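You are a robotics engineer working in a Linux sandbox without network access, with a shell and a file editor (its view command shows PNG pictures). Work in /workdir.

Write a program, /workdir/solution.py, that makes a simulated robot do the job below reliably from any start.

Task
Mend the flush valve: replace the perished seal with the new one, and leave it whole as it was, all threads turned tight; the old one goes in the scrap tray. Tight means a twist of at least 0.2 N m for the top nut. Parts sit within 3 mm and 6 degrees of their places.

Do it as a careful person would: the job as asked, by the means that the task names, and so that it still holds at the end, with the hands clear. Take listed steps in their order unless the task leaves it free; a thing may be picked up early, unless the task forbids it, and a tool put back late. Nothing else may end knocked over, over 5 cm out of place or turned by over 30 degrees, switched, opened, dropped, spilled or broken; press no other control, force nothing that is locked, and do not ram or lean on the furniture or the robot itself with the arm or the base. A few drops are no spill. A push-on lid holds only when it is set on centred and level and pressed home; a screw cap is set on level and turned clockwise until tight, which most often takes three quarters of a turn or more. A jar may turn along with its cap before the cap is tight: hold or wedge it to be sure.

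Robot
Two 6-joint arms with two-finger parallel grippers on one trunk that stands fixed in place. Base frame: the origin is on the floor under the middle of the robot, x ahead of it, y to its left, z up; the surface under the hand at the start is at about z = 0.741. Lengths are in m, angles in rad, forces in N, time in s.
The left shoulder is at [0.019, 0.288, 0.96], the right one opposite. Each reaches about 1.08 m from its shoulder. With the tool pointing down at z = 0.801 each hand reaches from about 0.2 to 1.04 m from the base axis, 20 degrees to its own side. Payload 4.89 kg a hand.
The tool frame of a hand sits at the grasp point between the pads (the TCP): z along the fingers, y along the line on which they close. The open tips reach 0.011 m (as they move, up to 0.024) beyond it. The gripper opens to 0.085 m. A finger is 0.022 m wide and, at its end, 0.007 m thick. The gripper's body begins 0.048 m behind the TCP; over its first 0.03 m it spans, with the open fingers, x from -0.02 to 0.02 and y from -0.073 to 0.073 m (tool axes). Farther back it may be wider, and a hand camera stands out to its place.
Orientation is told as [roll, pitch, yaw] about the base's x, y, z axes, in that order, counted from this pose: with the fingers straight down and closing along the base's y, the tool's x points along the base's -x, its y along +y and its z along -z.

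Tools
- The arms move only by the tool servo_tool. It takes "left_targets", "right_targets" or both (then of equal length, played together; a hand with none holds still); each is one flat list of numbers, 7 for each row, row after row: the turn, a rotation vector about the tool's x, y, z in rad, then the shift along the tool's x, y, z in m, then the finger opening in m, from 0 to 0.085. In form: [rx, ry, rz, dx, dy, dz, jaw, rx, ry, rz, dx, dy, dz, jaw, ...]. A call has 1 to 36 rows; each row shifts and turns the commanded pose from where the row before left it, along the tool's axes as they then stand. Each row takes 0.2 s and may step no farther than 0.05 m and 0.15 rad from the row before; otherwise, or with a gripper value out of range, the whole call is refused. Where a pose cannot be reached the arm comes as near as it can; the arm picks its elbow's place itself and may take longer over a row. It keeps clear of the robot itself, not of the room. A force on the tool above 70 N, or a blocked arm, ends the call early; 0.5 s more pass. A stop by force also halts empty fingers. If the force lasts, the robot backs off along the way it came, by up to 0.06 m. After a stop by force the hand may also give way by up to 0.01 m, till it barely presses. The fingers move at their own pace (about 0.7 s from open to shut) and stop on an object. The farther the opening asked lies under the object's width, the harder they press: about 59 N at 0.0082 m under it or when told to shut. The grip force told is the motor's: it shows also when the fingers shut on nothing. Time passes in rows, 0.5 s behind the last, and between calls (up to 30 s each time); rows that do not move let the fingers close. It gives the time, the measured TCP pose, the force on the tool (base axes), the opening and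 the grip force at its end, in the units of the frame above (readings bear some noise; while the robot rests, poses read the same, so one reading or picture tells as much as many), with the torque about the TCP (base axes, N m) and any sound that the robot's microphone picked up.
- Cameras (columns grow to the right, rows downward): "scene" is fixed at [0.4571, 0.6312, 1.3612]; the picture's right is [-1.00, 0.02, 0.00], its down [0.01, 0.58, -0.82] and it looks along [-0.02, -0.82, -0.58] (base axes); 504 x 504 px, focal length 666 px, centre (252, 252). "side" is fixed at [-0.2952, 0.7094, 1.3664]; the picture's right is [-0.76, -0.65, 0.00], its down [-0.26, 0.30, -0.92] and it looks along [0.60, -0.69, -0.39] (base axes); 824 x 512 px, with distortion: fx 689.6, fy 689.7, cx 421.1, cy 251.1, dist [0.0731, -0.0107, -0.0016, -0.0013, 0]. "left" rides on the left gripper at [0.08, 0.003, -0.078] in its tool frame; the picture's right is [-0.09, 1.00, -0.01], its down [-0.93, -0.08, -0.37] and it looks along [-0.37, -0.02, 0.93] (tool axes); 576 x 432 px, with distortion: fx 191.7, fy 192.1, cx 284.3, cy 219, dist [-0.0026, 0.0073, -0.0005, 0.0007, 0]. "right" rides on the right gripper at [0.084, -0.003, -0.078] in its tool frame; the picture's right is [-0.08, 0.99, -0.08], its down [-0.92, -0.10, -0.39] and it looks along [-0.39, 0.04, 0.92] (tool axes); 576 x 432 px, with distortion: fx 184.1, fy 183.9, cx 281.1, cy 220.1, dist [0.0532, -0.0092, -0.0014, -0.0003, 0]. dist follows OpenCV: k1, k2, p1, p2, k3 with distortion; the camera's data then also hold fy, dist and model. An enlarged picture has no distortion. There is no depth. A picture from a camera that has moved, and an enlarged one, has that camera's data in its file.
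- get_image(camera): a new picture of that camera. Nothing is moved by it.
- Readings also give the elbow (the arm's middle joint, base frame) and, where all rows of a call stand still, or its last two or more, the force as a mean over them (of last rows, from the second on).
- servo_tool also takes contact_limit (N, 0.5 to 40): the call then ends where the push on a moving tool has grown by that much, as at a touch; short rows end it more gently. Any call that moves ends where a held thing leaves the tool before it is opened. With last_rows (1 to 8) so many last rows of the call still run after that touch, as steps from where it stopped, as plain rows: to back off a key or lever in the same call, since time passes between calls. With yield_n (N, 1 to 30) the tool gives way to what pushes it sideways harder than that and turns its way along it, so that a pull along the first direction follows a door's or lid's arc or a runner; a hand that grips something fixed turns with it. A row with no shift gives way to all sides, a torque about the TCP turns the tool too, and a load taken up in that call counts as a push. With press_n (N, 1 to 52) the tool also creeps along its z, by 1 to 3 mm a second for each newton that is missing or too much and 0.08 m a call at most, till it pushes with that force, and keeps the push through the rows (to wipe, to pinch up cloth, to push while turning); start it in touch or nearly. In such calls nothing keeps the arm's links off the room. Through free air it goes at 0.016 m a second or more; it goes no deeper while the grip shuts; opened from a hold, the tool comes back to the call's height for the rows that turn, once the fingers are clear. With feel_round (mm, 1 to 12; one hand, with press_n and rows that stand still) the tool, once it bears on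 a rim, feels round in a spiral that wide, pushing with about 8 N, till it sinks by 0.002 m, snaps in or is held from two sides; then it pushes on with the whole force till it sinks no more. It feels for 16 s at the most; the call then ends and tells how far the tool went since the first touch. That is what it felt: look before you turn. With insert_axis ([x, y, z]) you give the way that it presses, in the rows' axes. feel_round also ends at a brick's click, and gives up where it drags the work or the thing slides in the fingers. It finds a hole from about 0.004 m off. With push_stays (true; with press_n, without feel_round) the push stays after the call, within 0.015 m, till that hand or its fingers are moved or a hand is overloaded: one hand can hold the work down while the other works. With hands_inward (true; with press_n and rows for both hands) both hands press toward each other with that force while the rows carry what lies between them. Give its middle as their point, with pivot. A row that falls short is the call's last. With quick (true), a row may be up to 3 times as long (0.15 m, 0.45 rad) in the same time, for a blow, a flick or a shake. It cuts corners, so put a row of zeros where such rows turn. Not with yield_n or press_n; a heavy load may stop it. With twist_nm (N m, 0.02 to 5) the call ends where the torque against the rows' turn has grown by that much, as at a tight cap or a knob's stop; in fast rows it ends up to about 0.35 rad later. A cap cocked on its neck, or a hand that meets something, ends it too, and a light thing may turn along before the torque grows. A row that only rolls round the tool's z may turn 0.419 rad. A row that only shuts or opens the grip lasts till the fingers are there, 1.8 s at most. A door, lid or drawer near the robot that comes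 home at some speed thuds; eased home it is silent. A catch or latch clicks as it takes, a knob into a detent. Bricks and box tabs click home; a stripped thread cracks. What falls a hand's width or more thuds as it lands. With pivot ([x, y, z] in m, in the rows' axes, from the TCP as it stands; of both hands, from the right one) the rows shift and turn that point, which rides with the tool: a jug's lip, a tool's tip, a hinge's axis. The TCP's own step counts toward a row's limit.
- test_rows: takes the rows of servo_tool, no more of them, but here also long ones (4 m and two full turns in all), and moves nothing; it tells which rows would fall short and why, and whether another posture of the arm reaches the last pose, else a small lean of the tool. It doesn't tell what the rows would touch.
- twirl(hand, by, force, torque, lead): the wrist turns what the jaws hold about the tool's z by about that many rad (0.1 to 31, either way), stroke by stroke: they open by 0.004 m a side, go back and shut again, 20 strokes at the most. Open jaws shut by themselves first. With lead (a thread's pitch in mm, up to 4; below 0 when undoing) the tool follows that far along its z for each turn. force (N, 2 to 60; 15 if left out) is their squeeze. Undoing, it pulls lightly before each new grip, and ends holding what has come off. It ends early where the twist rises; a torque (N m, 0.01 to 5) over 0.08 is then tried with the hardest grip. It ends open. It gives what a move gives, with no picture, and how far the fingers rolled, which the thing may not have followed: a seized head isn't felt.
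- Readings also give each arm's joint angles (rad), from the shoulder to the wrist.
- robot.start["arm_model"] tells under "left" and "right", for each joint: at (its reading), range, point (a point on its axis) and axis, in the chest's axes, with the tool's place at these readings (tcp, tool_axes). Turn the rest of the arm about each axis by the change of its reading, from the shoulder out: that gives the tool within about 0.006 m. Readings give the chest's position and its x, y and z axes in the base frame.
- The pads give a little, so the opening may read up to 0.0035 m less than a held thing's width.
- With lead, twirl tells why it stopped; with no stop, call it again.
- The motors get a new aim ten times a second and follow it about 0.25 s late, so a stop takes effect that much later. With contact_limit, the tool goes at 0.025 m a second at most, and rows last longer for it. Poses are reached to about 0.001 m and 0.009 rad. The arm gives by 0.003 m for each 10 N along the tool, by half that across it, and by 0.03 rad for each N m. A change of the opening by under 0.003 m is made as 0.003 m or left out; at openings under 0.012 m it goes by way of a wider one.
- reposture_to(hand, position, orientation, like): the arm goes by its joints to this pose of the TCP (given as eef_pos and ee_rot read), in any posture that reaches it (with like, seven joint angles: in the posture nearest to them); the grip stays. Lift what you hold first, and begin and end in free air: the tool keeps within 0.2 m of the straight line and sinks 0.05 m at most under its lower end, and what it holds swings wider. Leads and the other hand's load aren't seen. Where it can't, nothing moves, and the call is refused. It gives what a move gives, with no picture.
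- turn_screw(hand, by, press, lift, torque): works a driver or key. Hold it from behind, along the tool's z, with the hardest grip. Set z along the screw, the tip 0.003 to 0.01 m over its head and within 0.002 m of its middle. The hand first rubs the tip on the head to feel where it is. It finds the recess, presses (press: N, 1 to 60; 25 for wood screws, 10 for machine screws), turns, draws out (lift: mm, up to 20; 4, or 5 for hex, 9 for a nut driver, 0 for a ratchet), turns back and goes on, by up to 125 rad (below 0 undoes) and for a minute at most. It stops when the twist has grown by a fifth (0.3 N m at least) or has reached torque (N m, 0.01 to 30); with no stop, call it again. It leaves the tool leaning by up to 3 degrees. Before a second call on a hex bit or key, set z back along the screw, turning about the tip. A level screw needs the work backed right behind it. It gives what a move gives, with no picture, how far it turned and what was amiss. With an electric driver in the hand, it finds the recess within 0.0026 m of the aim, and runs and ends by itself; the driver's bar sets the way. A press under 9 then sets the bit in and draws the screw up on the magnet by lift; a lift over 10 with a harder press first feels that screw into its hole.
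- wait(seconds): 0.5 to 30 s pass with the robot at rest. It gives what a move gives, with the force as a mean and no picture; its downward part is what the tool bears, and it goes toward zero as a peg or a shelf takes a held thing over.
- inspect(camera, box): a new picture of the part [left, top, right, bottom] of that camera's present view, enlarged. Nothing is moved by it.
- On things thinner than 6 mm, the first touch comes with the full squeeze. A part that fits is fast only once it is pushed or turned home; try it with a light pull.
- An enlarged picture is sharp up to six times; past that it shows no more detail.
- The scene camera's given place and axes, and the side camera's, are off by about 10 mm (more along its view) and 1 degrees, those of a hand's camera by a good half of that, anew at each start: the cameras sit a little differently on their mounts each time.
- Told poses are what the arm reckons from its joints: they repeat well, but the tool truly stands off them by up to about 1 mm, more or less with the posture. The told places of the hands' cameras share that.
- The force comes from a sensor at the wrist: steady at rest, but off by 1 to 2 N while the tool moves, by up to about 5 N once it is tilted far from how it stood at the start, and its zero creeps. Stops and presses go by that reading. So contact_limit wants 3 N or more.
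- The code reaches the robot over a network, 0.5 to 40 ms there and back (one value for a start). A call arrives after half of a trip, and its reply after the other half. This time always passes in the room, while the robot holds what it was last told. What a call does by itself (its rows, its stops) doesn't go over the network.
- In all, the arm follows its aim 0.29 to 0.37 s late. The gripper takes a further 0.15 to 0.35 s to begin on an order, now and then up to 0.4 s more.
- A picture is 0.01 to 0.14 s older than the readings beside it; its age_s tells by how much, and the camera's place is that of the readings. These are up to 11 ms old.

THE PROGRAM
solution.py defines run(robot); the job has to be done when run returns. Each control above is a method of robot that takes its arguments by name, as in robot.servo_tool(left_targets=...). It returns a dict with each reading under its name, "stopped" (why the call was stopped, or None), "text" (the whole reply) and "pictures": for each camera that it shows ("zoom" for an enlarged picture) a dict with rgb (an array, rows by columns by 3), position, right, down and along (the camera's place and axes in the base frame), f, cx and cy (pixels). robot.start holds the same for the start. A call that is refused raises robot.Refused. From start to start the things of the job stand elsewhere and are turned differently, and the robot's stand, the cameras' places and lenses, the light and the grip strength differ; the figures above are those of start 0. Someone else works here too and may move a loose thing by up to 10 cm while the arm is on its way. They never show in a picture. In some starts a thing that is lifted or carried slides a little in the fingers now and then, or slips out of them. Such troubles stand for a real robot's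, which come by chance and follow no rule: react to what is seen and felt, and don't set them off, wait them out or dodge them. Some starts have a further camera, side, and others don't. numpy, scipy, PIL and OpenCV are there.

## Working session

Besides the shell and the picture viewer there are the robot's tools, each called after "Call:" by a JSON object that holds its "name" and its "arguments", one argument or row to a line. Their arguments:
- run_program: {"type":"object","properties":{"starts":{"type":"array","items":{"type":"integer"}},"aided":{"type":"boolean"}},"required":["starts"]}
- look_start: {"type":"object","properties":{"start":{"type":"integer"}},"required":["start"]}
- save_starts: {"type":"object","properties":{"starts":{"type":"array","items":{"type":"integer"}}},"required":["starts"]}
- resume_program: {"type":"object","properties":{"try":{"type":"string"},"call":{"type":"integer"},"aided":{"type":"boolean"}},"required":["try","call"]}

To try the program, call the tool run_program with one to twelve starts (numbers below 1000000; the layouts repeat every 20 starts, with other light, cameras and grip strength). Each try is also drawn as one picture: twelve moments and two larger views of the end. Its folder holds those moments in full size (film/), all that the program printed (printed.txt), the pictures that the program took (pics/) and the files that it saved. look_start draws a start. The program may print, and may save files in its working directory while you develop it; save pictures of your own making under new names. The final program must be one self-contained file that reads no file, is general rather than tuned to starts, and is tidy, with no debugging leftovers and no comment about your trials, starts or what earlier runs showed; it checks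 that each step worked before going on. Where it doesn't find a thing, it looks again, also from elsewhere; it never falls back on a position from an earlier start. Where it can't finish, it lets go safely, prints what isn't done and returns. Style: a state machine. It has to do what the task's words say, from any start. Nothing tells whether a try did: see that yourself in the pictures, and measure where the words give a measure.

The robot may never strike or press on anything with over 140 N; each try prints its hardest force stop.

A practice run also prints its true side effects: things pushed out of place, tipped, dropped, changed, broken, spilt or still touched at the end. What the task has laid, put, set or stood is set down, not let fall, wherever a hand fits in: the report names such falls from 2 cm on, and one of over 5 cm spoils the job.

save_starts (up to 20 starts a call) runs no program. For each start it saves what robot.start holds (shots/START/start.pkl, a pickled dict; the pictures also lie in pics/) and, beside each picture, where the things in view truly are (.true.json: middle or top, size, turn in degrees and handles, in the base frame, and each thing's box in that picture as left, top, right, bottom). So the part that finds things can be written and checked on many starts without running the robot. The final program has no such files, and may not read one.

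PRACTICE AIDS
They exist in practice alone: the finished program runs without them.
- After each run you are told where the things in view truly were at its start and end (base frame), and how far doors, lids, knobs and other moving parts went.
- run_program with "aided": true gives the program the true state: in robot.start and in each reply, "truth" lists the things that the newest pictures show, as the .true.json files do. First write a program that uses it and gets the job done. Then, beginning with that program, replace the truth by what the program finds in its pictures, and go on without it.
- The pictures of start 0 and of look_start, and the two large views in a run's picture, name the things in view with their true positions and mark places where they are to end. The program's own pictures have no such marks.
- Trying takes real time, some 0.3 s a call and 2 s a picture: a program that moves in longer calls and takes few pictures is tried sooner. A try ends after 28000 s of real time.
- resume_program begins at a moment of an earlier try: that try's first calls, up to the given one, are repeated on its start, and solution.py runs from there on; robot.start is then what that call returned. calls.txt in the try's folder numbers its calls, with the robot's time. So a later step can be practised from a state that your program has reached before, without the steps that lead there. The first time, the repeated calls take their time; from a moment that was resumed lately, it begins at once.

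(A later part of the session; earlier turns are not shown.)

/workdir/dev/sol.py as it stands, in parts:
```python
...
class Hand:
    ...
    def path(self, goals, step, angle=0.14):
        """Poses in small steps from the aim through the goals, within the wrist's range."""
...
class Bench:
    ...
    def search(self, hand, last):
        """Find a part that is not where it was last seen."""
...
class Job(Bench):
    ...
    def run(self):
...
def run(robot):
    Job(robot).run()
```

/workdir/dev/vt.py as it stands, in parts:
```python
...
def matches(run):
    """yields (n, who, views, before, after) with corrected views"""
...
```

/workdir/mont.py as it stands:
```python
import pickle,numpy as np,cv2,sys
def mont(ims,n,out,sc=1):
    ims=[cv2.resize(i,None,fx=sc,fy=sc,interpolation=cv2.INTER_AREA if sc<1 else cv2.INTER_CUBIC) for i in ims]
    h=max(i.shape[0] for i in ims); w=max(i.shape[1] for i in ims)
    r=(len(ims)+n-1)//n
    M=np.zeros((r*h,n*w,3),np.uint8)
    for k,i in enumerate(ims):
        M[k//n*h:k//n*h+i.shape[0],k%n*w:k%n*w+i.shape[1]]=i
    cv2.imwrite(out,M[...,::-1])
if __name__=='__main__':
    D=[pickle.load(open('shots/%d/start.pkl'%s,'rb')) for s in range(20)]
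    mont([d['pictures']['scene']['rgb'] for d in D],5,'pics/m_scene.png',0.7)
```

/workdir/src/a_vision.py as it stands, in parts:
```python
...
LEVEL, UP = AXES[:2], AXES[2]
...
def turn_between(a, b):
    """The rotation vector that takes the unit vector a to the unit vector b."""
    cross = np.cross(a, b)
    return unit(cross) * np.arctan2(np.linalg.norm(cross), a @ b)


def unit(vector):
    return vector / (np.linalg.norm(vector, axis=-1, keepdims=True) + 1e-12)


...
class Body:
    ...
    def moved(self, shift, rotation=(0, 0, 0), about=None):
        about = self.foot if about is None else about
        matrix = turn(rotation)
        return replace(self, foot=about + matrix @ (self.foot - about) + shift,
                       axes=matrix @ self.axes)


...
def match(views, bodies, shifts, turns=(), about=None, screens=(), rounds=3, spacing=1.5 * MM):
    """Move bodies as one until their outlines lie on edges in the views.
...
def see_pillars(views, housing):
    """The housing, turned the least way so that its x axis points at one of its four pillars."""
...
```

```bash
cd /workdir && sed -n 1,400p src/c_job.py
```

```text
# ---------------------------------------------------------------- the bench

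@dataclass(frozen=True)
class Kind:
    """How a part is made and how it is held."""
    colour: str
    radius: float
    height: float
    seat: float             # height of its foot over the valve's foot
    width: float            # where the fingers grip it
    opening: float          # of the jaws on their way to it
    lean: float             # of the hand
    hold: float             # height of the held point over its foot
    depth: tuple            # where that point lies in the tool's frame


KINDS = {
    "nut": Kind("red", 0.015, 0.018, 0.118, 0.0295, 0.045, 0.0, 0.003, (0, 0, 0.0237)),
    "housing": Kind("plain", 0.037, 0.11, 0.008, 0.074, WIDE, 0.3, 0.08, (0, 0, 0)),
    "tube": Kind("green", 0.025, 0.068, 0.028, 0.022, 0.045, 0.3, 0.058, (0, 0, 0.012)),
    "old seal": Kind("plain", 0.028, 0.006, 0.022, 0.055, 0.072, 0.58, 0.003, (0.002, 0, 0.013)),
    "new seal": Kind("blue", 0.028, 0.006, 0.022, 0.055, 0.072, 0.58, 0.003, (0.002, 0, 0.013)),
}
ROD_TOP, ROD_WIDTH = 0.128, 0.008
PITCH = 1.25 * MM / (2 * np.pi)     # of the thread, per radian
TRAY_FLOOR = 0.004
STROKE = 5.2                        # of the wrist, in rad
TIGHT = 0.35                        # N m, with a margin over the 0.2 N m asked for

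# Headings in rad, inward from the board's x axis: for handling and from the side.
HANDY, SIDEWAYS = 0.7, 1.45

# Looks that calibrate a camera: heading, lean, distance back from the valve, height over it.
CALIBRATION_LOOKS = [(0.5, 0.58, 0.03, 0.2), (1.2, 0.6, 0.14, 0.21), (1.6, 0.5, 0.03, 0.2),
                     (2.1, 0.0, 0.03, 0.2), (-0.7, 0.0, 0.03, 0.2), (0.0, 0.4, 0.07, 0.23)]


class Bench:
    """What is known of the things on the board, and the skills to look at and handle them."""

    def __init__(self, robot):
        self.left, self.right = self.hands = Hand(robot, "left"), Hand(robot, "right")
        self.base = None            # the valve's plate; its axes are those of the board
        self.parts = {}             # where each part was last seen or left
        self.tray = None
        self.board_view = None

    # -- places

    def site(self, x, y, z=0.0):
        return self.base.foot + self.base.axes @ [x, y, z]

    def heading(self, hand, inward):
        return self.base.yaw - hand.sign * inward

    def seated(self, name):
        return replace(self.base, name=name, foot=self.base.at(KINDS[name].seat))

    @property
    def rod_top(self):
        return self.base.at(ROD_TOP)

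    def on_rod(self, body):
        return apart(body.foot, self.base.foot) < 0.01 and body.foot[2] < self.rod_top[2]

    def stance(self, hand, target, inward, lean, back, height):
        """A pose that faces a target from some way back, at a height over the board."""
        heading = self.heading(hand, inward)
        point = at_height(target, self.base.foot[2] + height) - back * bearing(heading)
        return Pose(point, attitude(heading, lean))

    def watch_post(self):
        """The pose from which the right hand watches what the left one does at the valve."""
        poses = [self.stance(self.right, self.base.foot, inward, 0.62, 0.15, 0.19)
                 for inward in np.arange(np.pi / 2 - HANDY, 1.6, 0.05)]
        return next(filter(self.right.at_ease, poses), poses[-1])

    def grasp(self, body, heading):
        kind = KINDS[body.name]
        axes = attitude(heading, kind.lean)
        pose = Pose(body.at(kind.hold) - axes @ kind.depth, axes)
        lowest = pose.place(np.array([0.011, 0, tip_reach(kind.width * body.scale)]))[2]
        return pose.raised(max(0.0, self.ground(body.foot) + MM - lowest))

    def in_tray(self, point):
        return self.tray is not None and apart(point, self.tray) < 0.04

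    def ground(self, point):
        """The height of what lies under a point."""
        return min(point[2], self.base.foot[2] + TRAY_FLOOR * self.in_tray(point))

    def obstacles(self, but):
        """Middle of the top and radius of each thing, but for those at one place."""
        things = [(self.base.at(0.136), 0.037), (self.base.at(0.012), 0.07)]
        things += [(body.at(KINDS[name].height), KINDS[name].radius)
                   for name, body in self.parts.items() if not self.holder_of(name)]
        if self.tray is not None:
            things.append((self.tray + 0.025 * UP, 0.07))
        return [(top, radius) for top, radius in things if apart(top, but) > 0.5 * radius]

    def clearance(self, pose, opening, target):
        """How far the hand, as a few balls, keeps from everything but its target."""
        balls = np.array([[0.08, 0, -0.078, 0.025], [0, 0, -0.09, 0.04], [0, 0, -0.17, 0.055]]
                         + [[0, side * y, z, radius] for side in (-1, 1) for y, z, radius in
                            ((opening / 2, 0.01, 0.014), (opening / 2 + 0.01, -0.03, 0.02))])
        middles = pose.place(balls[:, :3])
        return min((np.maximum(apart(middles, top) - radius, middles[:, 2] - top[2])
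                    - balls[:, 3]).min() for top, radius in self.obstacles(target))

    def best_pose(self, hand, name, target, pose_at, inward=HANDY):
        """Of the poses for all headings, a clear one in reach whose heading is near `inward`."""
        ranked = []
        for change in np.arange(-12, 13) * 0.2:
            if abs(inward + change) < 1.75:
                pose = pose_at(self.heading(hand, inward + change))
                clear = self.clearance(pose, KINDS[name].opening, target)
                ranked.append((abs(change) + 200 * max(0.0, 0.012 - clear), pose))
        for _, pose in sorted(ranked, key=lambda item: item[0]):
            if hand.reaches(*self.route(hand, pose)):
                return pose
        raise Setback(f"the {hand.side} hand does not reach the place of the {name}")

    def bare_spot(self, name, wish):
        """A place on the bare board, near a wished one, with room for a part."""
        radius, view = KINDS[name].radius, self.board_view.blurred()
        spots = grid(self.base.place(np.array([*wish, 0])), 0.12, 0.01)
        pixels = view.project(spots[:, None] + np.vstack([ring(radius / 2), ring(radius + 0.008)]))
        cluttered = np.where(view.holds(pixels), np.maximum(*foreign(view.sample(pixels))), 0.5)
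        cost = apart(spots, spots.mean(0)) + 0.3 * cluttered.mean(1)
        for top, size in self.obstacles(np.zeros(3)):
            cost += 5 * np.maximum(0, size + radius + 0.02 - apart(spots, top))
        behind = (self.base.foot - spots) @ self.base.axes[:, 0]
        cost += 5 * np.maximum(0, 0.09 + radius - behind)
        cost += 2 * np.maximum(0, np.abs(apart(spots, self.left.shoulder) - 0.59) - 0.17)
        return spots[cost.argmin()]

    # -- moving

    def holder_of(self, name):
        return next((hand for hand in self.hands if hand.load and hand.load.name == name), None)

    def route(self, hand, goal):
        """The way to a goal, over everything that stands on the board."""
        here = hand.aim
        if apart(here.point, goal.point) < 0.006 and np.abs(here.axes - goal.axes).max() < 0.1:
            return [goal]
        droop = hand.pose.point[2] - hand.held.foot[2] if hand.load else 0.0
        cruise = self.rod_top[2] + max(0.055, droop + 0.018)
        return [Pose(at_height(pose.point, cruise), pose.axes)
                for pose in (here, goal) if pose.point[2] < cruise - 0.002] + [goal]

    def travel(self, hand, goal):
        hand.move(*self.route(hand, goal), rest=2)
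        if np.linalg.norm(hand.pose.point - goal.point) > 0.015:
            raise Setback(f"the {hand.side} hand did not get where it was sent")

    def stand_by(self, hand):
        """Take a hand out of the other's way."""
        goal = self.stance(hand, self.site(-0.1, 0.3 * hand.sign), HANDY, 0.3, 0.0, 0.27)
        if np.linalg.norm(hand.aim.point - goal.point) > 0.02:
            hand.move(*self.route(hand, goal))

    def make_room(self, hand):
        self.stand_by(self.right if hand is self.left else self.left)

    # -- looking

    def view_of(self, hand, body, slack):
        view = hand.look(body.clouds(), slack + 0.006)
        view.screens = [finger for each in self.hands if apart(each.pose.point, body.foot) < 0.05
                        for finger in each.fingers_before(view, body.foot)]
        return view

    def recognise(self, hand, guess, slack=0.012):
        """The part as it stands within some slack of a guess, or None."""
        view = self.view_of(hand, guess, slack)
        found = match([view], [guess], AXES * slack)
        foot = found.body.foot
        rest = self.seated(guess.name).foot[2] if self.on_rod(found.body) else self.base.foot[2]
        if abs(foot[2] - rest) < 0.0025 and not (guess.name == "nut" and self.on_rod(guess)):
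            resting = replace(found.body, foot=at_height(foot, rest))
            found = match([view], [resting], LEVEL * 0.004)
        if found.support < (0.55 if slack > 0.005 else 0.4):
            return None
        return self.centred([view], found.body)

    @staticmethod
    def centred(views, body):
        """The body itself, or the tube's own middle: the float lies loose round it."""
        if body.name != "tube":
            return body
        bare = replace(body, name="bare tube")
        return replace(match(views, [bare], LEVEL * 0.003, rounds=2).body, name="tube")

    def lookouts(self, hand, target):
        """Take the hand to one place after another from which it sees round a target."""
        for look in ((HANDY, 0.3, 0.05, 0.23), (1.5, 0.2, 0.06, 0.28), (0.0, 0.2, 0.04, 0.28),
                     (HANDY, 0.3, 0.15, 0.35)):
            pose = self.stance(hand, target, *look)
            if hand.reaches(*self.route(hand, pose)):
                self.travel(hand, pose)
                yield hand.look()

    def search(self, hand, last):
        """Find a part that is not where it was last seen."""
        kind = KINDS[last.name]
        rise = 0.8 * kind.height * last.scale * UP
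        points = grid(self.base.foot + rise, 0.42, 0.005)
        points = points[(points - self.base.foot) @ self.base.axes[:, 0] < 0.13]
        for target in (last.foot, self.base.foot):
            for view in self.lookouts(hand, target):
                spots = likely_spots(view, kind.colour, points, kind.width / 2, 5)
                guesses = [replace(self.base, name=last.name, foot=spot - rise) for spot in spots]
                if apart(last.foot, self.base.foot) < 0.02:
                    guesses = [self.seated(last.name), last] + guesses
                for guess in guesses:
                    found = self.recognise(hand, guess, 0.02)
                    if found:
                        return replace(found, axes=self.upright(last).axes)
        raise Setback(f"the {last.name} is nowhere to be seen")

    @staticmethod
    def upright(body):
        return body.moved(0, turn_between(body.axis, UP))

    def find_tray(self, hand):
        known = [] if self.tray is None else [self.tray]
        for target in known + [self.site(0, -0.2), self.site(0, 0.2)]:
            for view in self.lookouts(hand, target):
                found = see_tray(view, target)
                if found is not None and apart(found, self.base.foot) > 0.09:
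                    self.tray = found
                    return
        raise Setback("the scrap tray is nowhere to be seen")

    def review_load(self, hand, views):
        """Measure anew how the load lies in the fingers."""
        pose, body = hand.pose, hand.held
        x, y, z = pose.axes.T
        pivot = body.at(KINDS[body.name].hold)
        for slack in (0.004, 0.014):
            found = match(views, [body], [slack * x, 0.002 * y, slack * z],
                          [20 * slack * y, 0.03 * bearing(pose.heading)], pivot)
            if found.support > 0.75:
                break
        if found.support < 0.5:
            raise Setback(f"the {body.name} does not show in the fingers")
        hand.held = self.centred(views, found.body)

    def check_base(self, hand):
        """See that the bare base still sits flat between its battens, and just where."""
        bodies = [self.base, replace(self.base, name="rod")]
        view = hand.look([*bodies[0].clouds(), *bodies[1].clouds()])
        found = match([view], bodies, AXES * 0.003, LEVEL * 0.03)
        if found.support < 0.6 or found.body.tilt > 0.04:
            raise Setback("the valve's base does not sit flat in its place")

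    # -- handling

    def approach(self, hand, name, inward=HANDY):
        """Bring the open fingers round a part, looking again on the way."""
        kind, part = KINDS[name], self.parts[name]
        hover = max(0.04, kind.height - kind.hold + 0.035)
        self.make_room(hand)
        hand.jaw = kind.opening
        for _ in range(4):
            pose = self.best_pose(hand, name, part.foot, partial(self.grasp, part), inward)
            self.travel(hand, pose.raised(hover))
            seen = self.recognise(hand, part)
            part = self.parts[name] = seen or self.search(hand, part)
            if seen:
                break
        else:
            raise Setback(f"the {name} does not show from close by")
        pose = self.grasp(part, pose.heading)
        hand.settle(pose.raised(hover))
        if hand.feel(-hover * UP) and hand.pose.point[2] > pose.point[2] + 0.003:
            raise Setback(f"the fingers met something on their way to the {name}")
        part = self.recognise(hand, part, 0.005)
        if not part:
            raise Setback(f"the {name} is not between the fingers")
        self.parts[name] = part
        hand.settle(self.grasp(part, pose.heading))

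    def pick(self, hand, name, inward=HANDY):
        if not hand.load:
            self.approach(hand, name, inward)
            hand.shut(KINDS[name].width * self.base.scale)
            hand.held = self.parts[name]

    def lift_off(self, hand):
        """Raise the load straight up until it clears the rod."""
        hand.lift(max(0.0, self.rod_top[2] + 0.018 - hand.held.foot[2]), step=0.012)

    def set_down(self, hand, spot, inward=HANDY):
        """Lower the load onto a spot until it, or the fingers, touch, and let go."""
        name = hand.load.name
        pose = self.best_pose(hand, name, spot, partial(hand.bringing, spot), inward)
        self.travel(hand, pose.raised(0.045))
        self.review_load(hand, [self.view_of(hand, hand.held, 0.012)])
        hand.settle(hand.bringing(spot + 0.04 * UP, pose.heading))
        touched = hand.feel(-0.046 * UP)
        tips = hand.pose.place(np.array([0.011, 0, tip_reach(hand.gap)]))
        if not touched or min(hand.held.foot[2], tips[2]) > spot[2] + 0.005:
            raise Setback(f"the {name} did not come down on its spot")
        self.leave(hand, replace(self.upright(hand.held), foot=at_height(hand.held.foot, spot[2])))

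    def leave(self, hand, body):
        """Let go of a part that now stands, and rise until the fingers clear it."""
        kind = KINDS[body.name]
        self.parts[body.name] = body
        hand.let_go(min(kind.opening, hand.gap + 0.012))
        hand.lift(max(0.04, kind.height - kind.hold + 0.035), step=0.02)

    def offer(self, heading=None):
        """Hold the left hand's load upright just over the rod, as both cameras see it."""
        hand, post = self.left, self.watch_post()
        if apart(hand.held.foot, self.base.foot) > 0.01:
            self.make_room(hand)
        if heading is None:
            seat = self.seated(hand.load.name)
            across = self.heading(hand, 0) - post.heading + np.pi / 2
            heading = self.best_pose(hand, seat.name, seat.foot,
                                     partial(hand.bringing, seat.foot), across).heading
        self.travel(hand, hand.bringing(self.rod_top + 0.018 * UP, heading))
        self.travel(self.right, post)
        for _ in range(4):
            views = [hand.look([*hand.held.clouds(), *self.base.clouds()]),
                     self.right.look([*hand.held.clouds(), self.rod_top], 0.02)]
            for view in views:
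                view.screens = hand.fingers_before(view, hand.held.foot)
            self.review_load(hand, views)
            before, top = hand.held, self.see_rod_top(views)
            hand.settle(hand.bringing(top + 0.008 * UP, heading))
            if apart(before.foot, top) < 0.003 and before.tilt < 0.04:
                return
        raise Setback(f"the {hand.load.name} does not line up with the rod")

    def see_rod_top(self, views):
        """The base has some play between its battens, so the rod is looked for each time."""
        load = self.left.held
        stack = [cloud for body in self.parts.values() for cloud in body.clouds()
                 if self.on_rod(body) and body.name != load.name]
        plate = match(views, [self.base], LEVEL * 0.002, screens=load.clouds() + stack).body
        rod = replace(plate, name="rod end")
        rod = match(views, [rod], LEVEL * 0.0015, screens=load.clouds(), spacing=0.7 * MM).body
        return rod.at(ROD_TOP)

    def lower_over_rod(self, hand):
        """Lower the load to its seat and let go; where it catches, try again close by."""
        seat = self.seated(hand.load.name)
        start = hand.pose
        for offset in np.vstack([np.zeros(3), ring(1.4 * MM, 6), ring(2.8 * MM, 10)]):
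            if offset.any():
                hand.lift(0.003)
                hand.settle(Pose(at_height(start.point + offset, hand.pose.point[2]), start.axes))
            hand.feel((seat.foot[2] - 0.005 - hand.held.foot[2]) * UP, force=6)
            if hand.held.foot[2] < seat.foot[2] + 0.0022:
                self.leave(hand, self.upright(hand.held))
                return
        raise Setback(f"the {seat.name} does not go down to its seat")

    def slide_seal(self, hand, height, holder=None):
        """Slide the held seal along the rod, which it hugs, until its foot is at a height."""
        sliding, sense = False, np.sign(height - hand.held.foot[2])
        for _ in range(14):
            before = hand.held.foot[2]
            way = sense * (height - before)
            if way < 0.002:
                return
            if abs(hand.push) > 58:
                break
            if holder:
                holder.press(np.clip(8 - hand.push, 25, 58))
            stride = way - 0.005 if sliding else min(0.008, (64 - abs(hand.push)) * GIVE)
            stride = min(way, max(stride, 0.003))
            hand.lift(sense * stride, step=0.006)
            sliding = abs(hand.held.foot[2] - before) > 0.6 * stride
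        raise Setback(f"the {hand.load.name} does not slide along the rod")

    def hold_rod(self, height):
        """Grip the rod from the side with the left hand's fingertips."""
        hand = self.left
        heading = self.heading(hand, SIDEWAYS)
        axes = attitude(heading, 0.85)
        pose = Pose(at_height(self.base.foot, height) - 0.021 * axes[:, 2], axes)
        before = pose.shifted(-0.045 * bearing(heading))
        hand.jaw = 0.022
        self.travel(hand, before)
        hand.settle(before)
        if hand.feel(pose.point - before.point, force=6):
            raise Setback("the fingers met something on their way to the rod")
        hand.settle(pose)
        hand.shut(ROD_WIDTH * self.base.scale)

    def release_rod(self):
        hand = self.left
        if hand.grips():
```

```bash
cd /workdir && sed -n 400,750p src/c_job.py
```

```text
        if hand.grips():
            hand.press(0)
        hand.let_go(0.022)
        hand.move(hand.aim.shifted(-0.045 * bearing(hand.aim.heading)), step=0.02)

    def nut_lifts_off(self, hand):
        """Raise the gripped nut a little; if the valve hangs on it, put it down again."""
        start, housing = hand.aim, self.seated("housing")
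        hand.held = self.parts["nut"]
        for _ in range(3):
            hand.lift(0.003)
            if hand.push < -1.0:
                break
        else:
            view = self.view_of(hand, housing, 0.012)
            found = match([view], [housing], AXES * [0.002, 0.002, 0.011])
            if found.body.foot[2] < housing.foot[2] + 0.004:
                return True
        hand.move(start, step=0.004)
        hand.load = None
        return False

    def regrip_nut(self, hand, roll):
        """Open, roll the wrist to this far clockwise of its middle and grip the nut again."""
        nut = replace(self.seated("nut"), foot=at_height(self.base.foot, self.parts["nut"].foot[2]))
        heading = hand.neutral(nut.foot) - roll
        hand.let_go(0.04)
        hand.roll(wrap(hand.aim.heading - hand.neutral(nut.foot)) + roll, hand.aim.point)
        hand.settle(self.grasp(nut, heading))
        hand.shut(KINDS["nut"].width * nut.scale)

    def turn_nut(self, hand, angle, **limit):
        """Turn the gripped nut clockwise along its thread. Tells whether the limit ended it."""
        middle = hand.neutral(self.base.foot)
        before = wrap(hand.pose.heading - middle)
        axis = hand.aim.place(hand.load.foot) if hand.load else hand.aim.point
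        stopped = hand.roll(angle, axis, -PITCH * angle, **limit)
        turned = before - wrap(hand.pose.heading - middle)
        self.parts["nut"] = self.parts["nut"].moved(-PITCH * turned * UP)
        return stopped


# ---------------------------------------------------------------- the job

class State(Enum):
    """The steps of the job in their order; each has a method of its name."""
    FIND_VALVE = "find the valve"
    MEASURE_VALVE = "measure the valve"
    SURVEY_BOARD = "find the new seal and the scrap tray"
    UNSCREW_NUT = "unscrew the nut"
    PARK_NUT = "set the nut aside"
    PARK_HOUSING = "take off the housing"
    PARK_TUBE = "take off the tube and the float"
    PULL_SEAL = "pull off the old seal"
    SCRAP_SEAL = "put the old seal in the scrap tray"
    FIT_SEAL = "fit the new seal"
    FIT_TUBE = "put back the tube and the float"
    FIT_HOUSING = "put back the housing"
    START_NUT = "start the nut on its thread"
    TIGHTEN_NUT = "tighten the nut"
    INSPECT = "inspect the work"


class Job(Bench):
    """The state machine: a state that meets a setback is tried again from a safe pose."""

    ATTEMPTS = 5

    def __init__(self, robot):
        super().__init__(robot)
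        self.refused = robot.Refused
        self.first_yaws = {}        # how each part was turned in the whole valve

    def run(self):
        states, setbacks = list(State), 0
        while states and setbacks < self.ATTEMPTS:
            try:
                if setbacks:
                    self.recover()
                getattr(self, states[0].name.lower())()
            except (Setback, self.refused) as setback:
                print(f"Setback while trying to {states[0].value}: {setback}")
                setbacks += 1
            else:
                states, setbacks = states[1:], 0
        if states:
            self.give_up()
            print("Not done: " + "; ".join(state.value for state in states))
        else:
            print("The valve is mended and the old seal is in the scrap tray.")

    def recover(self):
        """Take the strain off, note what was lost and draw empty hands back."""
        for hand in reversed(self.hands):
            load, hand.load = hand.load, None
            hand.follow([hand.aim], rest=3)
            hand.load = load
            if load and not hand.grips():
                self.parts[load.name] = self.upright(hand.held)
                hand.load = None
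            if hand.load and self.on_rod(hand.held):
                hand.press(0)
        if self.left.aim.lean > 0.8 and not self.left.load:
            self.release_rod()
        for hand in self.hands:
            if self.base and not hand.load:
                hand.let_go(hand.gap + 0.02)
                hand.aim = hand.pose
                self.stand_by(hand)

    def give_up(self):
        """Set down what is held and take the hands clear, as far as that goes."""
        for hand in self.hands:
            with suppress(Setback, self.refused):
                self.recover()
                if hand.load and not self.on_rod(hand.held):
                    self.set_down(hand, self.bare_spot(hand.load.name, (-0.13, 0.0)))
            if hand.load:
                with suppress(Setback, self.refused):
                    hand.feel((self.base.foot[2] - 0.02 - hand.held.foot[2]) * UP)
                with suppress(Setback, self.refused):
                    self.leave(hand, hand.held)
        with suppress(Setback, self.refused):
            self.recover()

    # -- finding

    def find_valve(self):
        for point in (None, (0.45, 0.15), (0.65, 0.15), (0.35, 0.3)):
            for hand in self.hands:
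                view = hand.first_view
                if point:
                    place = np.array([point[0], point[1] * hand.sign, TABLE_Z + 0.36])
                    hand.move(Pose(place, attitude(-0.5 * hand.sign, 0.2)), rest=2)
                    view = hand.look()
                for spot in valve_spots(view)[:2]:
                    close = hand.look([spot, spot + 0.14 * UP], 0.09)
                    plate = see_valve(close, spot)
                    if plate:
                        foot = close.cast(close.project(plate.foot), spot[2])
                        self.base = replace(self.upright(plate), foot=foot)
                        return
        raise Setback("the valve is nowhere to be seen")

    def measure_valve(self):
        """Look at the valve from several sides; that gives its size and the cameras' errors."""
        sightings = {hand: self.sightings_of(hand) for hand in reversed(self.hands)}
        results = calibrate([sightings[hand] for hand in self.hands])
        (base, mount_error), (other, _) = results
        if np.linalg.norm(base.foot - other.foot) > 0.006 or abs(base.scale - 1) > 0.15:
            raise Setback("the two cameras disagree about the valve")
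        views = [view.corrected(mount_error) for view, _ in sightings[self.left]]
        self.base = base
        for hand, (plate, mount_error) in zip(self.hands, results):
            hand.mount_error, hand.bias = mount_error, base.foot - plate.foot
            hand.aim = hand.pose
        self.parts = {name: self.seated(name) for name in KINDS if name != "new seal"}
        self.parts["nut"] = match(views, [self.parts["nut"]], [0.005 * UP]).body
        self.parts["housing"] = see_pillars(views, self.parts["housing"])
        self.first_yaws = {name: part.yaw for name, part in self.parts.items()}

    def sightings_of(self, hand):
        self.make_room(hand)
        sights, foot = [], self.base.foot
        for look in CALIBRATION_LOOKS:
            pose = self.stance(hand, foot, *look)
            wrist = pose.place(-WRIST_LINKS[1] * UP)
            excess = max(0.0, apart(wrist, hand.shoulder) - 0.84)
            pose = pose.shifted(excess * bearing(angle_of(hand.shoulder - wrist)))
            if len(sights) < 5 and hand.reaches(pose):
                self.travel(hand, pose)
                view = hand.look([foot + ring(0.065), foot + ring(0.03) + 0.13 * UP], 0.025)
                plate = see_valve(view, foot)
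                if plate:
                    sights.append((view, plate))
        if len(sights) < 4:
            raise Setback(f"the {hand.side} camera does not show the valve well")
        return sights

    def survey_board(self):
        self.stand_by(self.left)
        self.find_tray(self.right)
        self.stand_by(self.right)
        self.board_view = self.left.look()
        guess = replace(self.base, name="new seal", foot=2 * self.base.foot - self.tray)
        self.parts["new seal"] = self.search(self.left, guess)

    # -- stripping

    def unscrew_nut(self):
        hand, nut = self.left, self.parts["nut"]
        self.approach(hand, "nut", self.heading(hand, 0) - hand.neutral(nut.foot))
        for _ in range(14):
            self.regrip_nut(hand, STROKE / 2)
            self.turn_nut(hand, -STROKE)
            if self.nut_lifts_off(hand):
                return
        raise Setback("the nut does not come off")

    def park(self, name, wish):
        hand = self.left
        self.pick(hand, name)
        self.lift_off(hand)
        if name == "nut":
            hand.roll(wrap(hand.aim.heading - hand.neutral(hand.aim.point)), hand.aim.point)
        self.set_down(hand, self.bare_spot(name, wish))
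        part = self.parts[name]
        self.parts[name] = self.recognise(hand, part) or self.search(hand, part)

    def park_nut(self):
        self.park("nut", (-0.12, -0.13))

    def park_housing(self):
        self.park("housing", (-0.14, 0.0))

    def park_tube(self):
        self.park("tube", (-0.135, 0.16))

    def pull_seal(self):
        """The base lies loose, so the left hand holds the rod: over the seal, then under it."""
        hand, top = self.right, self.rod_top[2]
        self.pick(hand, "old seal", SIDEWAYS)
        for hold, height in ((top - 0.014, top - 0.034),
                             (self.seated("old seal").foot[2] + 0.014, top + 0.012)):
            if self.on_rod(hand.held) and hand.held.foot[2] < height - 0.004:
                self.hold_rod(hold)
                self.slide_seal(hand, height, holder=self.left)
                hand.press(0)
                self.release_rod()
        self.travel(self.left, self.stance(self.left, self.base.foot, 1.0, 0.6, 0.12, 0.19))
        self.check_base(self.left)

    def scrap_seal(self):
        hand = self.right
        self.make_room(hand)
        self.pick(hand, "old seal")
        self.find_tray(hand)
        self.set_down(hand, self.tray + TRAY_FLOOR * UP)
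        self.check_scrap()

    def check_scrap(self):
        hand, seal = self.right, self.parts["old seal"]
        self.find_tray(hand)
        seal = self.parts["old seal"] = self.recognise(hand, seal, 0.02) or self.search(hand, seal)
        if not self.in_tray(seal.foot):
            raise Setback("the old seal does not lie in the tray")

    # -- building up

    def check_seated(self, name):
        """See with both cameras that a part sits in its place."""
        part, seat = self.parts[name], self.seated(name)
        views = [self.view_of(hand, part, 0.01) for hand in self.hands]
        found = match(views, [part], AXES * 0.006, LEVEL * 0.05)
        self.parts[name] = self.upright(self.centred(views, found.body))
        off = np.linalg.norm(self.parts[name].foot - seat.foot)
        if found.support < 0.5 or off > 0.0028 or found.body.tilt > 0.07:
            raise Setback(f"the {name} does not sit in its place")
        return views

    def fit_seal(self):
        hand, seat = self.left, self.seated("new seal")
        self.pick(hand, "new seal")
        if not self.on_rod(hand.held):
            self.offer()
            hand.tare += hand.push
            hand.feel(-0.012 * UP)
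        self.slide_seal(hand, seat.foot[2] + 0.002)
        hand.feel(-0.012 * UP, force=10)
        hand.press(0)
        self.leave(hand, self.upright(hand.held))
        self.check_seated("new seal")

    def turned(self, part):
        return wrap(part.yaw - self.first_yaws[part.name])

    def bring_back(self, name):
        """Offer a part to the rod turned as it was, or else by whole quarter turns more."""
        hand, handy = self.left, self.heading(self.left, HANDY)
        self.pick(hand, name, HANDY - self.turned(self.parts[name]))
        self.lift_off(hand)
        swing = wrap(hand.pose.heading - self.turned(hand.held) - handy)
        self.offer(handy + (swing if abs(swing) < 1.0 else wrap(swing, np.pi / 2)))

    def fit_tube(self):
        self.bring_back("tube")
        self.lower_over_rod(self.left)
        self.check_seated("tube")

    def fit_housing(self):
        hand = self.left
        for _ in range(3):
            self.bring_back("housing")
            hand.held = see_pillars([self.view_of(self.right, hand.held, 0.004)], hand.held)
            if abs(wrap(self.turned(hand.held), np.pi / 2)) < 0.04:
                break
        self.lower_over_rod(hand)
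        views = self.check_seated("housing")
        self.parts["housing"] = see_pillars(views, self.parts["housing"])
        if abs(wrap(self.turned(self.parts["housing"]), np.pi / 2)) > 0.09:
            raise Setback("the housing is not turned as it was")

    def start_nut(self):
        hand = self.left
        self.pick(hand, "nut")
        self.lift_off(hand)
        self.offer()
        self.make_room(hand)
        back = wrap(hand.aim.heading - hand.neutral(self.base.foot)) - STROKE / 2
        hand.roll(back, hand.aim.place(hand.load.foot))
        hand.tare += hand.push
        if not hand.feel(-0.016 * UP):
            raise Setback("the nut did not meet the rod")
        hand.lift(-0.0015)
        self.parts["nut"] = hand.held
        self.turn_nut(hand, STROKE, twist_nm=0.15)
        if self.nut_lifts_off(hand):
            raise Setback("the nut did not take the thread")

    def tighten_nut(self):
        hand = self.left
        if apart(hand.pose.point, self.base.foot) > 0.01:
            self.approach(hand, "nut", self.heading(hand, 0) - hand.neutral(self.base.foot))
        for _ in range(14):
            self.regrip_nut(hand, -STROKE / 2)
            slack = hand.twist
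            if self.turn_nut(hand, STROKE - 0.3, twist_nm=0.1):
                for _ in range(10):
                    self.turn_nut(hand, 0.05, rest=1)
                    if hand.twist - slack > TIGHT:
                        self.leave(hand, self.seated("nut"))
                        return
        raise Setback("the nut does not come tight")

    def inspect(self):
        self.travel(self.right, self.watch_post())
        self.check_seated("nut")
        self.stand_by(self.left)
        self.check_scrap()
        self.stand_by(self.right)


def run(robot):
    Job(robot).run()
```

```bash
cd /workdir && ls runs | tail -30 | tr '\n' ' '; cat dev/yaw.py dev/rematch.py dev/ph.py; python dev/yaw.py 016
```

```text
014_start0 014_start1 014_start12 014_start18 014_start2 014_start8 015_start10 015_start11 015_start13 015_start14 015_start15 015_start16 015_start3 015_start4 015_start5 015_start6 015_start7 015_start9 016_start17 016_start19 016_start20 016_start21 016_start22 016_start23 016_start24 016_start25 016_start26 016_start30 016_start35 016_start36 import glob,re,sys
for run in sorted(glob.glob('/workdir/runs/%s*'%sys.argv[1])):
    st='';out=[];n=0
    for l in open(run+'/log.txt'):
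        if l.startswith('=='): st=l.split()[1]
        m=re.match(r'(\d+) ',l)
        if m: n=int(m.group(1))
        m=re.match(r'\s+pillars (\S+) (\S+)',l)
        if m and m.group(2)!='None': out.append('e%+.0f@%d'%((float(m.group(1))-float(m.group(2)))%90-45,n))
        if st in('start_nut','tighten_nut'):
            for k,t in (('housing','H'),('ve base','B')):
                m=re.search(r'\{%s \[.*?\] y(\S+)'%k,l)
                if m and t+m.group(1) not in out: out.append(t+m.group(1))
    print(run[14:17],run[23:],*out[:11])
# re-run the support of logged matches with the current code
from vt import *
import collections,os
from multiprocessing import Pool
def f(run):
    out=[]
    for n,who,views,a,b in matches(run):
        if b[0].name in sys.argv[2].split(',') and who in('recognise','review_load','check_seated'):
            m=match(views(),b,AXES*0.002,rounds=2); out.append((who,b[0].name,m.support,np.linalg.norm(m.body.foot-b[0].foot),run,n))
    return out
if __name__=='__main__':
    S=collections.defaultdict(list)
    for o in Pool(4).map(f,[os.path.basename(r) for r in glob.glob('/workdir/runs/%s*'%sys.argv[1])]):
        for w,nm,*r in o: S[w,nm].append(r)
    for k,v in S.items(): v.sort(); print(k,len(v),[(round(float(x[0]),2),x[2][9:],x[3]) for x in v[:3]],'med %.2f maxd %.1f'%(v[len(v)//2][0],1000*max(x[1] for x in v)))
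import sys,glob,re
# ph.py RUN state [regex] [maxlines]
run=sorted(glob.glob('/workdir/runs/%s'%sys.argv[1]))[-1]; on=False; out=[]; n=0
for l in open(run+'/log.txt').read().split('\n'):
    m=re.match(r'(\d+) ',l)
    if m: n=int(m.group(1))
    if l.startswith('==') and 'recover' not in l: on=bool(re.search(sys.argv[2],l))
    if on and not re.match(r'\d+ pic \w+ ?$',l) and (len(sys.argv)<4 or re.search(sys.argv[3],l)): out.append((('' if m else '(%d)'%n)+re.sub(r'(?<=[ \[-])0\.','.',re.sub(' +',' ',l)))[:140])
k=int(sys.argv[4]) if len(sys.argv)>4 else 50
print('\n'.join(out[:k] if k>0 else out[k:])); print('...%d more'%(len(out)-abs(k))) if len(out)>abs(k) else 0
016 17 e+0@33 e+0@288 e-0@293 H-91 B-92 H-92
016 19 e+1@33 e-0@273 e-0@282 H-92 H-93
016 20 e-0@33 e+0@272 e+0@279 e-0@284 H-90 B-91
016 21 e+0@37 e-2@299 e-1@331 e-1@359 e-1@385 e-1@423
016 22 e-0@33 e+1@271 e-0@276 H-87 B-87
016 23 e+0@33 e-0@269 e+1@278
016 24 e-1@33 e+0@280 e+0@285 H-83
016 25 e-0@33 e+2@276 e-1@285 H-97 B-97
016 26 e+0@33 e+0@298 e+0@303 H-105 B-104
016 30 e+0@35 e+2@285 e+2@294 H-59 B-60 H-60 B-61
016 35 e+0@33 e-0@256 e+1@261 H-88 H-89 B-93
016 36 e-0@33
```

```bash
cd /workdir && python dev/ph.py 016_start35 'measure|park_housing|fit_housing' 'pillars|housing \[|base \[' 40; python dev/ph.py 016_start24 'measure|fit_housing' 'pillars|housing \[|base \[' 30; cat dev/vt.py
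```

```text
(33) pillars -46.8 -92.0
107 l lift_off/lift t147 [488.0 -11.5 978.9] F[-.3 .3 -2.0] M0.01 g72.5 {housing [488 -11 954] y-91 t0}
109 l set_down/travel t150 [350.0 -5.0 880.1] F[.0 .2 -1.7] M0.02 g72.5 {housing [349 -5 855] y-92 t0}
111 l set_down/settle t151 [350.8 -6.6 875.7] F[-.4 .4 -1.6] M0.03 g72.5 {housing [350 -6 851] y-92 t0}
113 l set_down/feel t155 [350.6 -6.1 836.0] F[-.2 .1 -.2] M0.03 g72.5 TOUCH {housing [350 -6 811] y-91 t0}
249 l lift_off/lift t342 [350.8 -5.3 979.6] F[-.2 .5 -1.9] M-.02 g72.5 {housing [350 -5 955] y-92 t0}
250 l offer/travel t343 [489.4 -12.1 980.4] F[.1 .3 -1.8] M0.02 g72.5 {housing [488 -12 956] y-92 t0}
254 l offer/settle t347 [489.3 -12.4 969.9] F[-.2 .5 -1.6] M0.00 g72.5 {housing [488 -12 945] y-92 t0}
(256) pillars -46.1 -91.0
257 l lower_over_rod/feel t354 [490.3 -13.3 844.1] F[-.6 .8 -.5] M0.01 g72.5 TOUCH {housing [489 -12 819] y-92 t1}
(261) pillars -45.6 -92.0
(33) pillars -35.6 -80.0
257 l approach/travel t358 [356.9 -32.9 888.9] F[.4 .3 .5] M-.05 g84.8 {housing [399 -86 798] y-79 t0}
273 l lift_off/lift t375 [399.3 -85.3 969.2] F[.2 .7 -1.1] M-.05 g73.6 {housing [400 -86 944] y-79 t0}
274 l offer/travel t376 [495.7 -8.0 968.0] F[.5 .4 -.7] M-.02 g73.6 {housing [496 -8 943] y-80 t0}
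278 l offer/settle t380 [495.0 -9.0 958.5] F[-.1 .5 -.4] M-.02 g73.6 {housing [495 -9 933] y-80 t0}
(280) pillars -34.6 -80.0
281 l lower_over_rod/feel t387 [495.7 -9.4 831.6] F[.8 -.5 .8] M-.01 g73.6 TOUCH {housing [496 -10 806] y-80 t0}
(285) pillars -35.0 -80.0
import sys,json,glob,time,pickle; sys.path.insert(0,'/workdir'); sys.path.insert(0,'/workdir/dev')
from sol import *
import sol
from mont import mont
np.set_printoptions(precision=2,suppress=True,linewidth=180)
import re,functools
@functools.lru_cache
def picmap(run):
    ns=[int(x) for x in re.findall(r'^(\d+) pic',open('/workdir/runs/%s/log.txt'%run).read(),re.M)]
    return dict(zip(ns,[f for f in sorted(glob.glob('/workdir/runs/%s/pics/*.png'%run),key=lambda f:int(f.split('/')[-1].split('_')[0])) if '/000_' not in f][-len(ns):]))
def load(run,n):
    f=picmap(run)[int(n)] if '_' in run else glob.glob('/workdir/runs/%s*/pics/%03d_*.png'%(run,int(n)))[0]; d=json.load(open(f[:-3]+'json')); d['rgb']=cv2.imread(f)[...,::-1]; return View(d)
def draw(v,bodies=(),screens=(),k=1):
    im=cv2.resize(np.clip(255*(v.rgb/255)**0.75,0,255).astype(np.uint8),None,fx=k,fy=k,interpolation=cv2.INTER_CUBIC)
    for p in (Outline(v,bodies,screens).pixels if bodies else []): cv2.circle(im,tuple(np.round(((p+0.5)*k-0.5)*16).astype(int).tolist()),20,(0,255,255),-1,cv2.LINE_AA,4)
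    return np.ascontiguousarray(im[::-1,::-1])
I=np.eye(3)
def matches(run):
    """yields (n, who, views, before, after) with corrected views"""
    pics=sorted(picmap(run))
    for n,who,vs,a,b in pickle.load(open('/workdir/runs/%s/matches.pkl'%run,'rb')):
        def views(n=n,vs=vs):
            out=[]
            for m,(o,ax,sc) in zip([p for p in pics if p<=n][-len(vs):],vs):
                v=load(run,m); v.origin,v.axes,v.screens=o,ax,sc; out.append(v)
            return out
        yield n,who,views,[Body(*x) for x in a],[Body(*x) for x in b]
```

```bash
cd /workdir && python dev/ph.py 016_start35 'start_nut|tighten' 'housing \[|base \[|TWIST|lifts' 14 | cut -c1-150; grep -n -B3 -A1 'housing \[.*y-88' runs/016_start35/log.txt | cut -c1-220; grep -n -B4 -A2 'housing \[.*y-83' runs/016_start24/log.txt | cut -c1-220
```

```text
282 l start_nut/feel t387 [488.4 -11.1 905.7] F[.4 -.5 1.8] M0.02 g29.3 TOUCH {housing [489 -13 819] y-88 t0} {top nut [489 -12 889] y154 t0
285 l nut_lifts_off/lift t395 [488.9 -11.6 905.7] F[-1.8 1.8 -3.2] M0.01 g29.3 {e float [490 -12 805] y-91 t1}
286 l start_nut/nut_lifts_off t396 [488.6 -11.5 904.9] F[-2.5 1.9 1.5] M-.01 g29.3 
297 l turn_nut/roll t426 [488.7 -11.8 905.3] F[-.1 .0 .3] M0.01 g29.5 {ft tube [489 -12 820] y-92 t0} {e float [490 -12 805] y-92 t0} {housi
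298 l let_go/set_jaw t428 [488.7 -11.9 904.9] F[.1 .2 -.4] M0.00 g40.0 {ft tube [489 -12 818] y-92 t0} {e float [490 -12 803] y-92 t0} {hous
320 l turn_nut/roll t485 [488.8 -12.6 901.3] F[.0 .1 .2] M0.00 g28.8 {ft tube [489 -12 820] y-92 t0} {e float [489 -12 805] y-92 t0} {housin
321 l let_go/set_jaw t487 [488.7 -12.6 900.8] F[.0 .1 -.4] M0.01 g40.5 {ft tube [489 -12 818] y-92 t0} {e float [489 -12 803] y-92 t0} {hous
326 l turn_nut/roll t495 [488.4 -12.0 900.2] F[-.2 .8 1.6] M-.10 g29.3 TWIST {top nut [488 -12 882] y-37 t0}
350-279 l offer/settle t381 [489.9 -11.9 916.7] F[0.1 0.2 0.2] M0.03 g29.3  {top nut [489 -12 900] y-4 t1}
351-280 r make_room/stand_by t383 [374.4 -307.6 1027.0] F[0.8 -0.7 -0.3] M0.03 g66.0 
352-281 l start_nut/roll t385 [489.5 -11.2 916.3] F[-0.3 0.1 0.2] M0.01 g29.3  {top nut [490 -12 900] y154 t1}
353:282 l start_nut/feel t387 [488.4 -11.1 905.7] F[0.4 -0.5 1.8] M0.02 g29.3 TOUCH {housing [489 -13 819] y-88 t0} {top nut [489 -12 889] y154 t0}
354-283 l start_nut/lift t388 [488.7 -11.4 905.6] F[-3.0 -0.1 3.4] M0.02 g29.3 
377-301 l offer/settle t412 [494.8 -9.7 906.5] F[-0.2 0.6 0.9] M-0.02 g28.8  {top nut [495 -10 888] y-14 t1}
378-302 l offer/settle t414 [495.2 -8.6 905.8] F[-0.4 0.1 0.6] M-0.01 g28.8 
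379-303 r make_room/stand_by t415 [440.3 -321.5 1012.3] F[-1.4 -0.6 0.3] M-0.06 g67.2 
380-304 l start_nut/roll t417 [495.0 -7.9 905.5] F[-0.8 0.2 -0.7] M0.01 g28.8  {top nut [495 -8 887] y133 t2}
381:305 l start_nut/feel t419 [494.5 -8.3 895.0] F[-1.5 -0.1 1.2] M-0.01 g28.8 TOUCH {e float [495 -7 790] y-76 t0} {housing [496 -8 806] y-83 t0} {top nut [495 -8 876] y133 t0}
382-306 l start_nut/lift t420 [494.5 -8.3 894.9] F[-1.5 0.1 3.1] M0.00 g28.8 
383-307 l turn_nut/roll t426 [494.2 -8.1 894.0] F[-1.2 -0.6 3.6] M0.03 g28.8  {top nut [495 -8 876] y-165 t0}
--
386-== tighten_nut t428 real 1128
387-310 l let_go/set_jaw t430 [494.2 -8.2 893.3] F[-1.0 -0.7 1.3] M-0.02 g39.6 
388-311 l regrip_nut/roll t433 [494.5 -8.1 893.5] F[-0.9 0.3 0.4] M0.01 g39.6 
389-312 l regrip_nut/settle t434 [493.7 -8.7 893.5] F[-1.0 0.6 -0.1] M0.00 g39.6 
390:313 l shut/set_jaw t436 [493.7 -8.8 894.6] F[-0.9 0.1 1.1] M-0.01 g29.2  {e float [493 -7 790] y-76 t0} {housing [494 -9 806] y-83 t0}
391-314 l turn_nut/roll t441 [494.0 -9.2 893.8] F[-1.3 0.4 0.4] M0.00 g29.2  {top nut [494 -9 874] y-86 t0}
392-315 l let_go/set_jaw t442 [494.0 -9.2 893.8] F[-1.3 0.4 0.3] M-0.02 g39.6 
```

```bash
cd /workdir && cp -r src old/src_016 && cat > dev/pil.py <<'E'
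from vt import *
import os
from multiprocessing import Pool
def f(run):
    out=[]
    txt=open('/workdir/runs/%s/log.txt'%run).read()
    for n,who,views,a,b in matches(run):
        if b[0].name=='housing' and who=='check_seated':
            m=re.search(r'\n%d pic.*?pillars (\S+) (\S+)'%n,txt,re.S)
            if not m: continue
            t=float(m.group(2)); h=b[0].moved(0,turn_between(b[0].axis,UP)); vs=views(); r=[]
            for v in vs:
                r.append(see_pillars([v],h).yaw)
                side=unit(np.cross(h.foot-v.origin,UP))
                r.append(see_pillars([v],match([v],[h],[0.003*side],[0.03*np.cross(side,UP)],rounds=2).body).yaw)
            out.append((run[9:],[round((np.degrees(y)-t)%90-45,1) for y in r]))
    return out
if __name__=='__main__':
    R=sum(Pool(4).map(f,[os.path.basename(r) for r in sorted(glob.glob('/workdir/runs/01[56]*'))]),[])
    A=np.array([r[1] for r in R]); print(len(A),'rms',np.sqrt((A**2).mean(0)),'max',abs(A).max(0)); print(A.T)
E
cd dev && python pil.py
```

```text
23 rms [1.26 0.93 0.8  0.62] max [3.3 2.8 1.8 1.4]
[[-0.3  0.3  1.   0.2  1.3  1.1  1.3 -0.   0.5  0.4  0.2  0.5  0.1  2.4  1.3  3.3  0.1  0.9  0.5 -0.3  0.6  2.5  1.9]
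 [ 0.2 -0.2 -0.5 -0.3  0.8  0.6  0.8 -0.   0.5 -0.1 -0.3 -0.  -0.9  1.9 -0.2  2.8 -0.4  0.4 -0.   0.2  0.1  2.   0.9]
 [-0.3 -0.2  0.5 -1.3 -0.2  0.1 -0.2 -1.   0.  -0.6 -0.8 -1.  -1.4  0.9 -0.7  1.3 -0.9  0.4 -0.  -1.8 -0.4  0.5  0.4]
 [ 0.2 -0.2  0.  -1.3  0.3  0.6  0.3 -0.5  0.5 -0.1 -0.3  0.5 -1.4  0.9 -0.7  1.3  0.1  0.4 -0.   0.2  0.1  0.5  0.4]]
```

```bash
cd /workdir && cat dev/ov.py; python dev/ph.py 016_start35 'fit_seal' 'match' 4;  python dev/ph.py 016_start35 'start_nut' 'match' 3; python dev/ph.py 016_start21 '.' 'base \[' 12
```

```text
# ov.py RUN cols scale n...   overlay of the last match at those call numbers -> pics/a.png
from vt import *
run=sys.argv[1]; M={m[0]:m for m in matches(run) if m[3][0].name!='rod' }; ims=[]
for n in map(int,sys.argv[4:]):
    for im in ([draw(v,M[n][4]) for v in M[n][2]()] if n in M else [draw(load(run,n))]):
        cv2.putText(im,str(n),(5,25),0,0.9,(255,255,0),2); ims.append(im)
mont(ims,int(sys.argv[2]),'/workdir/pics/a.png',float(sys.argv[3]))
(192) match recognise new seal sup .98 d[.0 -.0 .0] tilt .0 ERR[.2 -.3 -.0] ttilt 0
(196) match recognise new seal sup .89 d[-.2 .2 -.1] tilt .0 ERR[.1 -.0 -.2] ttilt 0
(204) match review_load new seal sup 1.00 d[.1 -.5 .1] tilt .4 ERR[.5 -.3 -.3] ttilt 0
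(204) match see_rod_top plate sup .77 d[.4 -.1 .0] tilt .0 ERR[-.2 .0 -.2] ttilt 0
...2 more
(265) match recognise nut sup .98 d[.2 -.4 -.4] tilt .0 ERR[.5 -1.3 -.9] ttilt 0
(265) match recognise nut sup 1.00 d[-.2 .2 .0] tilt .0 ERR[.3 -1.2 -.5] ttilt 0
(269) match recognise nut sup .99 d[-.0 -.1 -.1] tilt .0 ERR[.3 -1.3 -.6] ttilt 0
...4 more
60 l nut_lifts_off/lift t73 [823.9 -4.8 897.3] F[-.0 -.3 -3.1] M-.01 g28.8 {ft tube [824 -5 817] y-89 t0} {e float [824 -5 802] y-89 t0} {ho
61 l unscrew_nut/nut_lifts_off t74 [824.1 -4.9 895.5] F[-.3 -.5 -.8] M0.01 g28.8 {ft tube [824 -5 815] y-89 t0} {e float [824 -5 800] y-89 t
68 l nut_lifts_off/lift t87 [824.5 -5.6 898.5] F[.2 .0 -2.7] M0.00 g28.3 {ft tube [824 -5 817] y-88 t0} {e float [824 -5 802] y-88 t0} {hous
69 l unscrew_nut/nut_lifts_off t88 [824.5 -5.5 896.4] F[-.4 .5 -.7] M0.00 g28.3 {ft tube [825 -5 815] y-88 t0} {e float [825 -5 800] y-88 t0
76 l nut_lifts_off/lift t101 [824.0 -5.2 899.2] F[-.0 .4 -2.6] M-.02 g28.0 {ft tube [824 -6 817] y-88 t0} {e float [824 -6 802] y-88 t0} {ho
77 l unscrew_nut/nut_lifts_off t102 [823.8 -5.2 896.6] F[.0 .3 -.4] M0.00 g28.0 {ft tube [824 -6 815] y-88 t0} {e float [824 -6 800] y-88 t0
84 l nut_lifts_off/lift t115 [823.8 -5.2 900.7] F[-.1 -.1 -3.0] M-.01 g28.0 {ft tube [824 -5 817] y-88 t0} {e float [824 -5 802] y-88 t0} {h
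85 l unscrew_nut/nut_lifts_off t116 [824.2 -5.0 898.6] F[-.1 -.2 -.9] M0.03 g28.0 {ft tube [824 -5 815] y-88 t0} {e float [824 -5 800] y-88 
90 l nut_lifts_off/lift t127 [824.0 -5.2 902.1] F[-.1 -.0 -2.9] M0.00 g28.3 {ft tube [824 -6 817] y-88 t0} {e float [824 -6 802] y-88 t0} {h
91 l unscrew_nut/nut_lifts_off t128 [824.0 -4.9 899.7] F[.1 .2 -.6] M0.01 g28.3 {ft tube [824 -6 815] y-88 t0} {e float [824 -6 800] y-88 t0
96 l nut_lifts_off/lift t139 [824.1 -4.7 902.9] F[.0 -.3 -2.6] M0.00 g28.3 {ft tube [824 -5 817] y-87 t0} {e float [824 -5 802] y-87 t0} {ho
97 l unscrew_nut/nut_lifts_off t140 [824.3 -4.9 901.0] F[.1 .2 -1.8] M0.01 g28.3 {ft tube [824 -5 815] y-87 t0} {e float [824 -5 800] y-87 t
...3 more
```

```bash
cd /workdir/dev && python ov.py 016_start35 4 0.5 192 196 265 269
```

```text
(no output)
```

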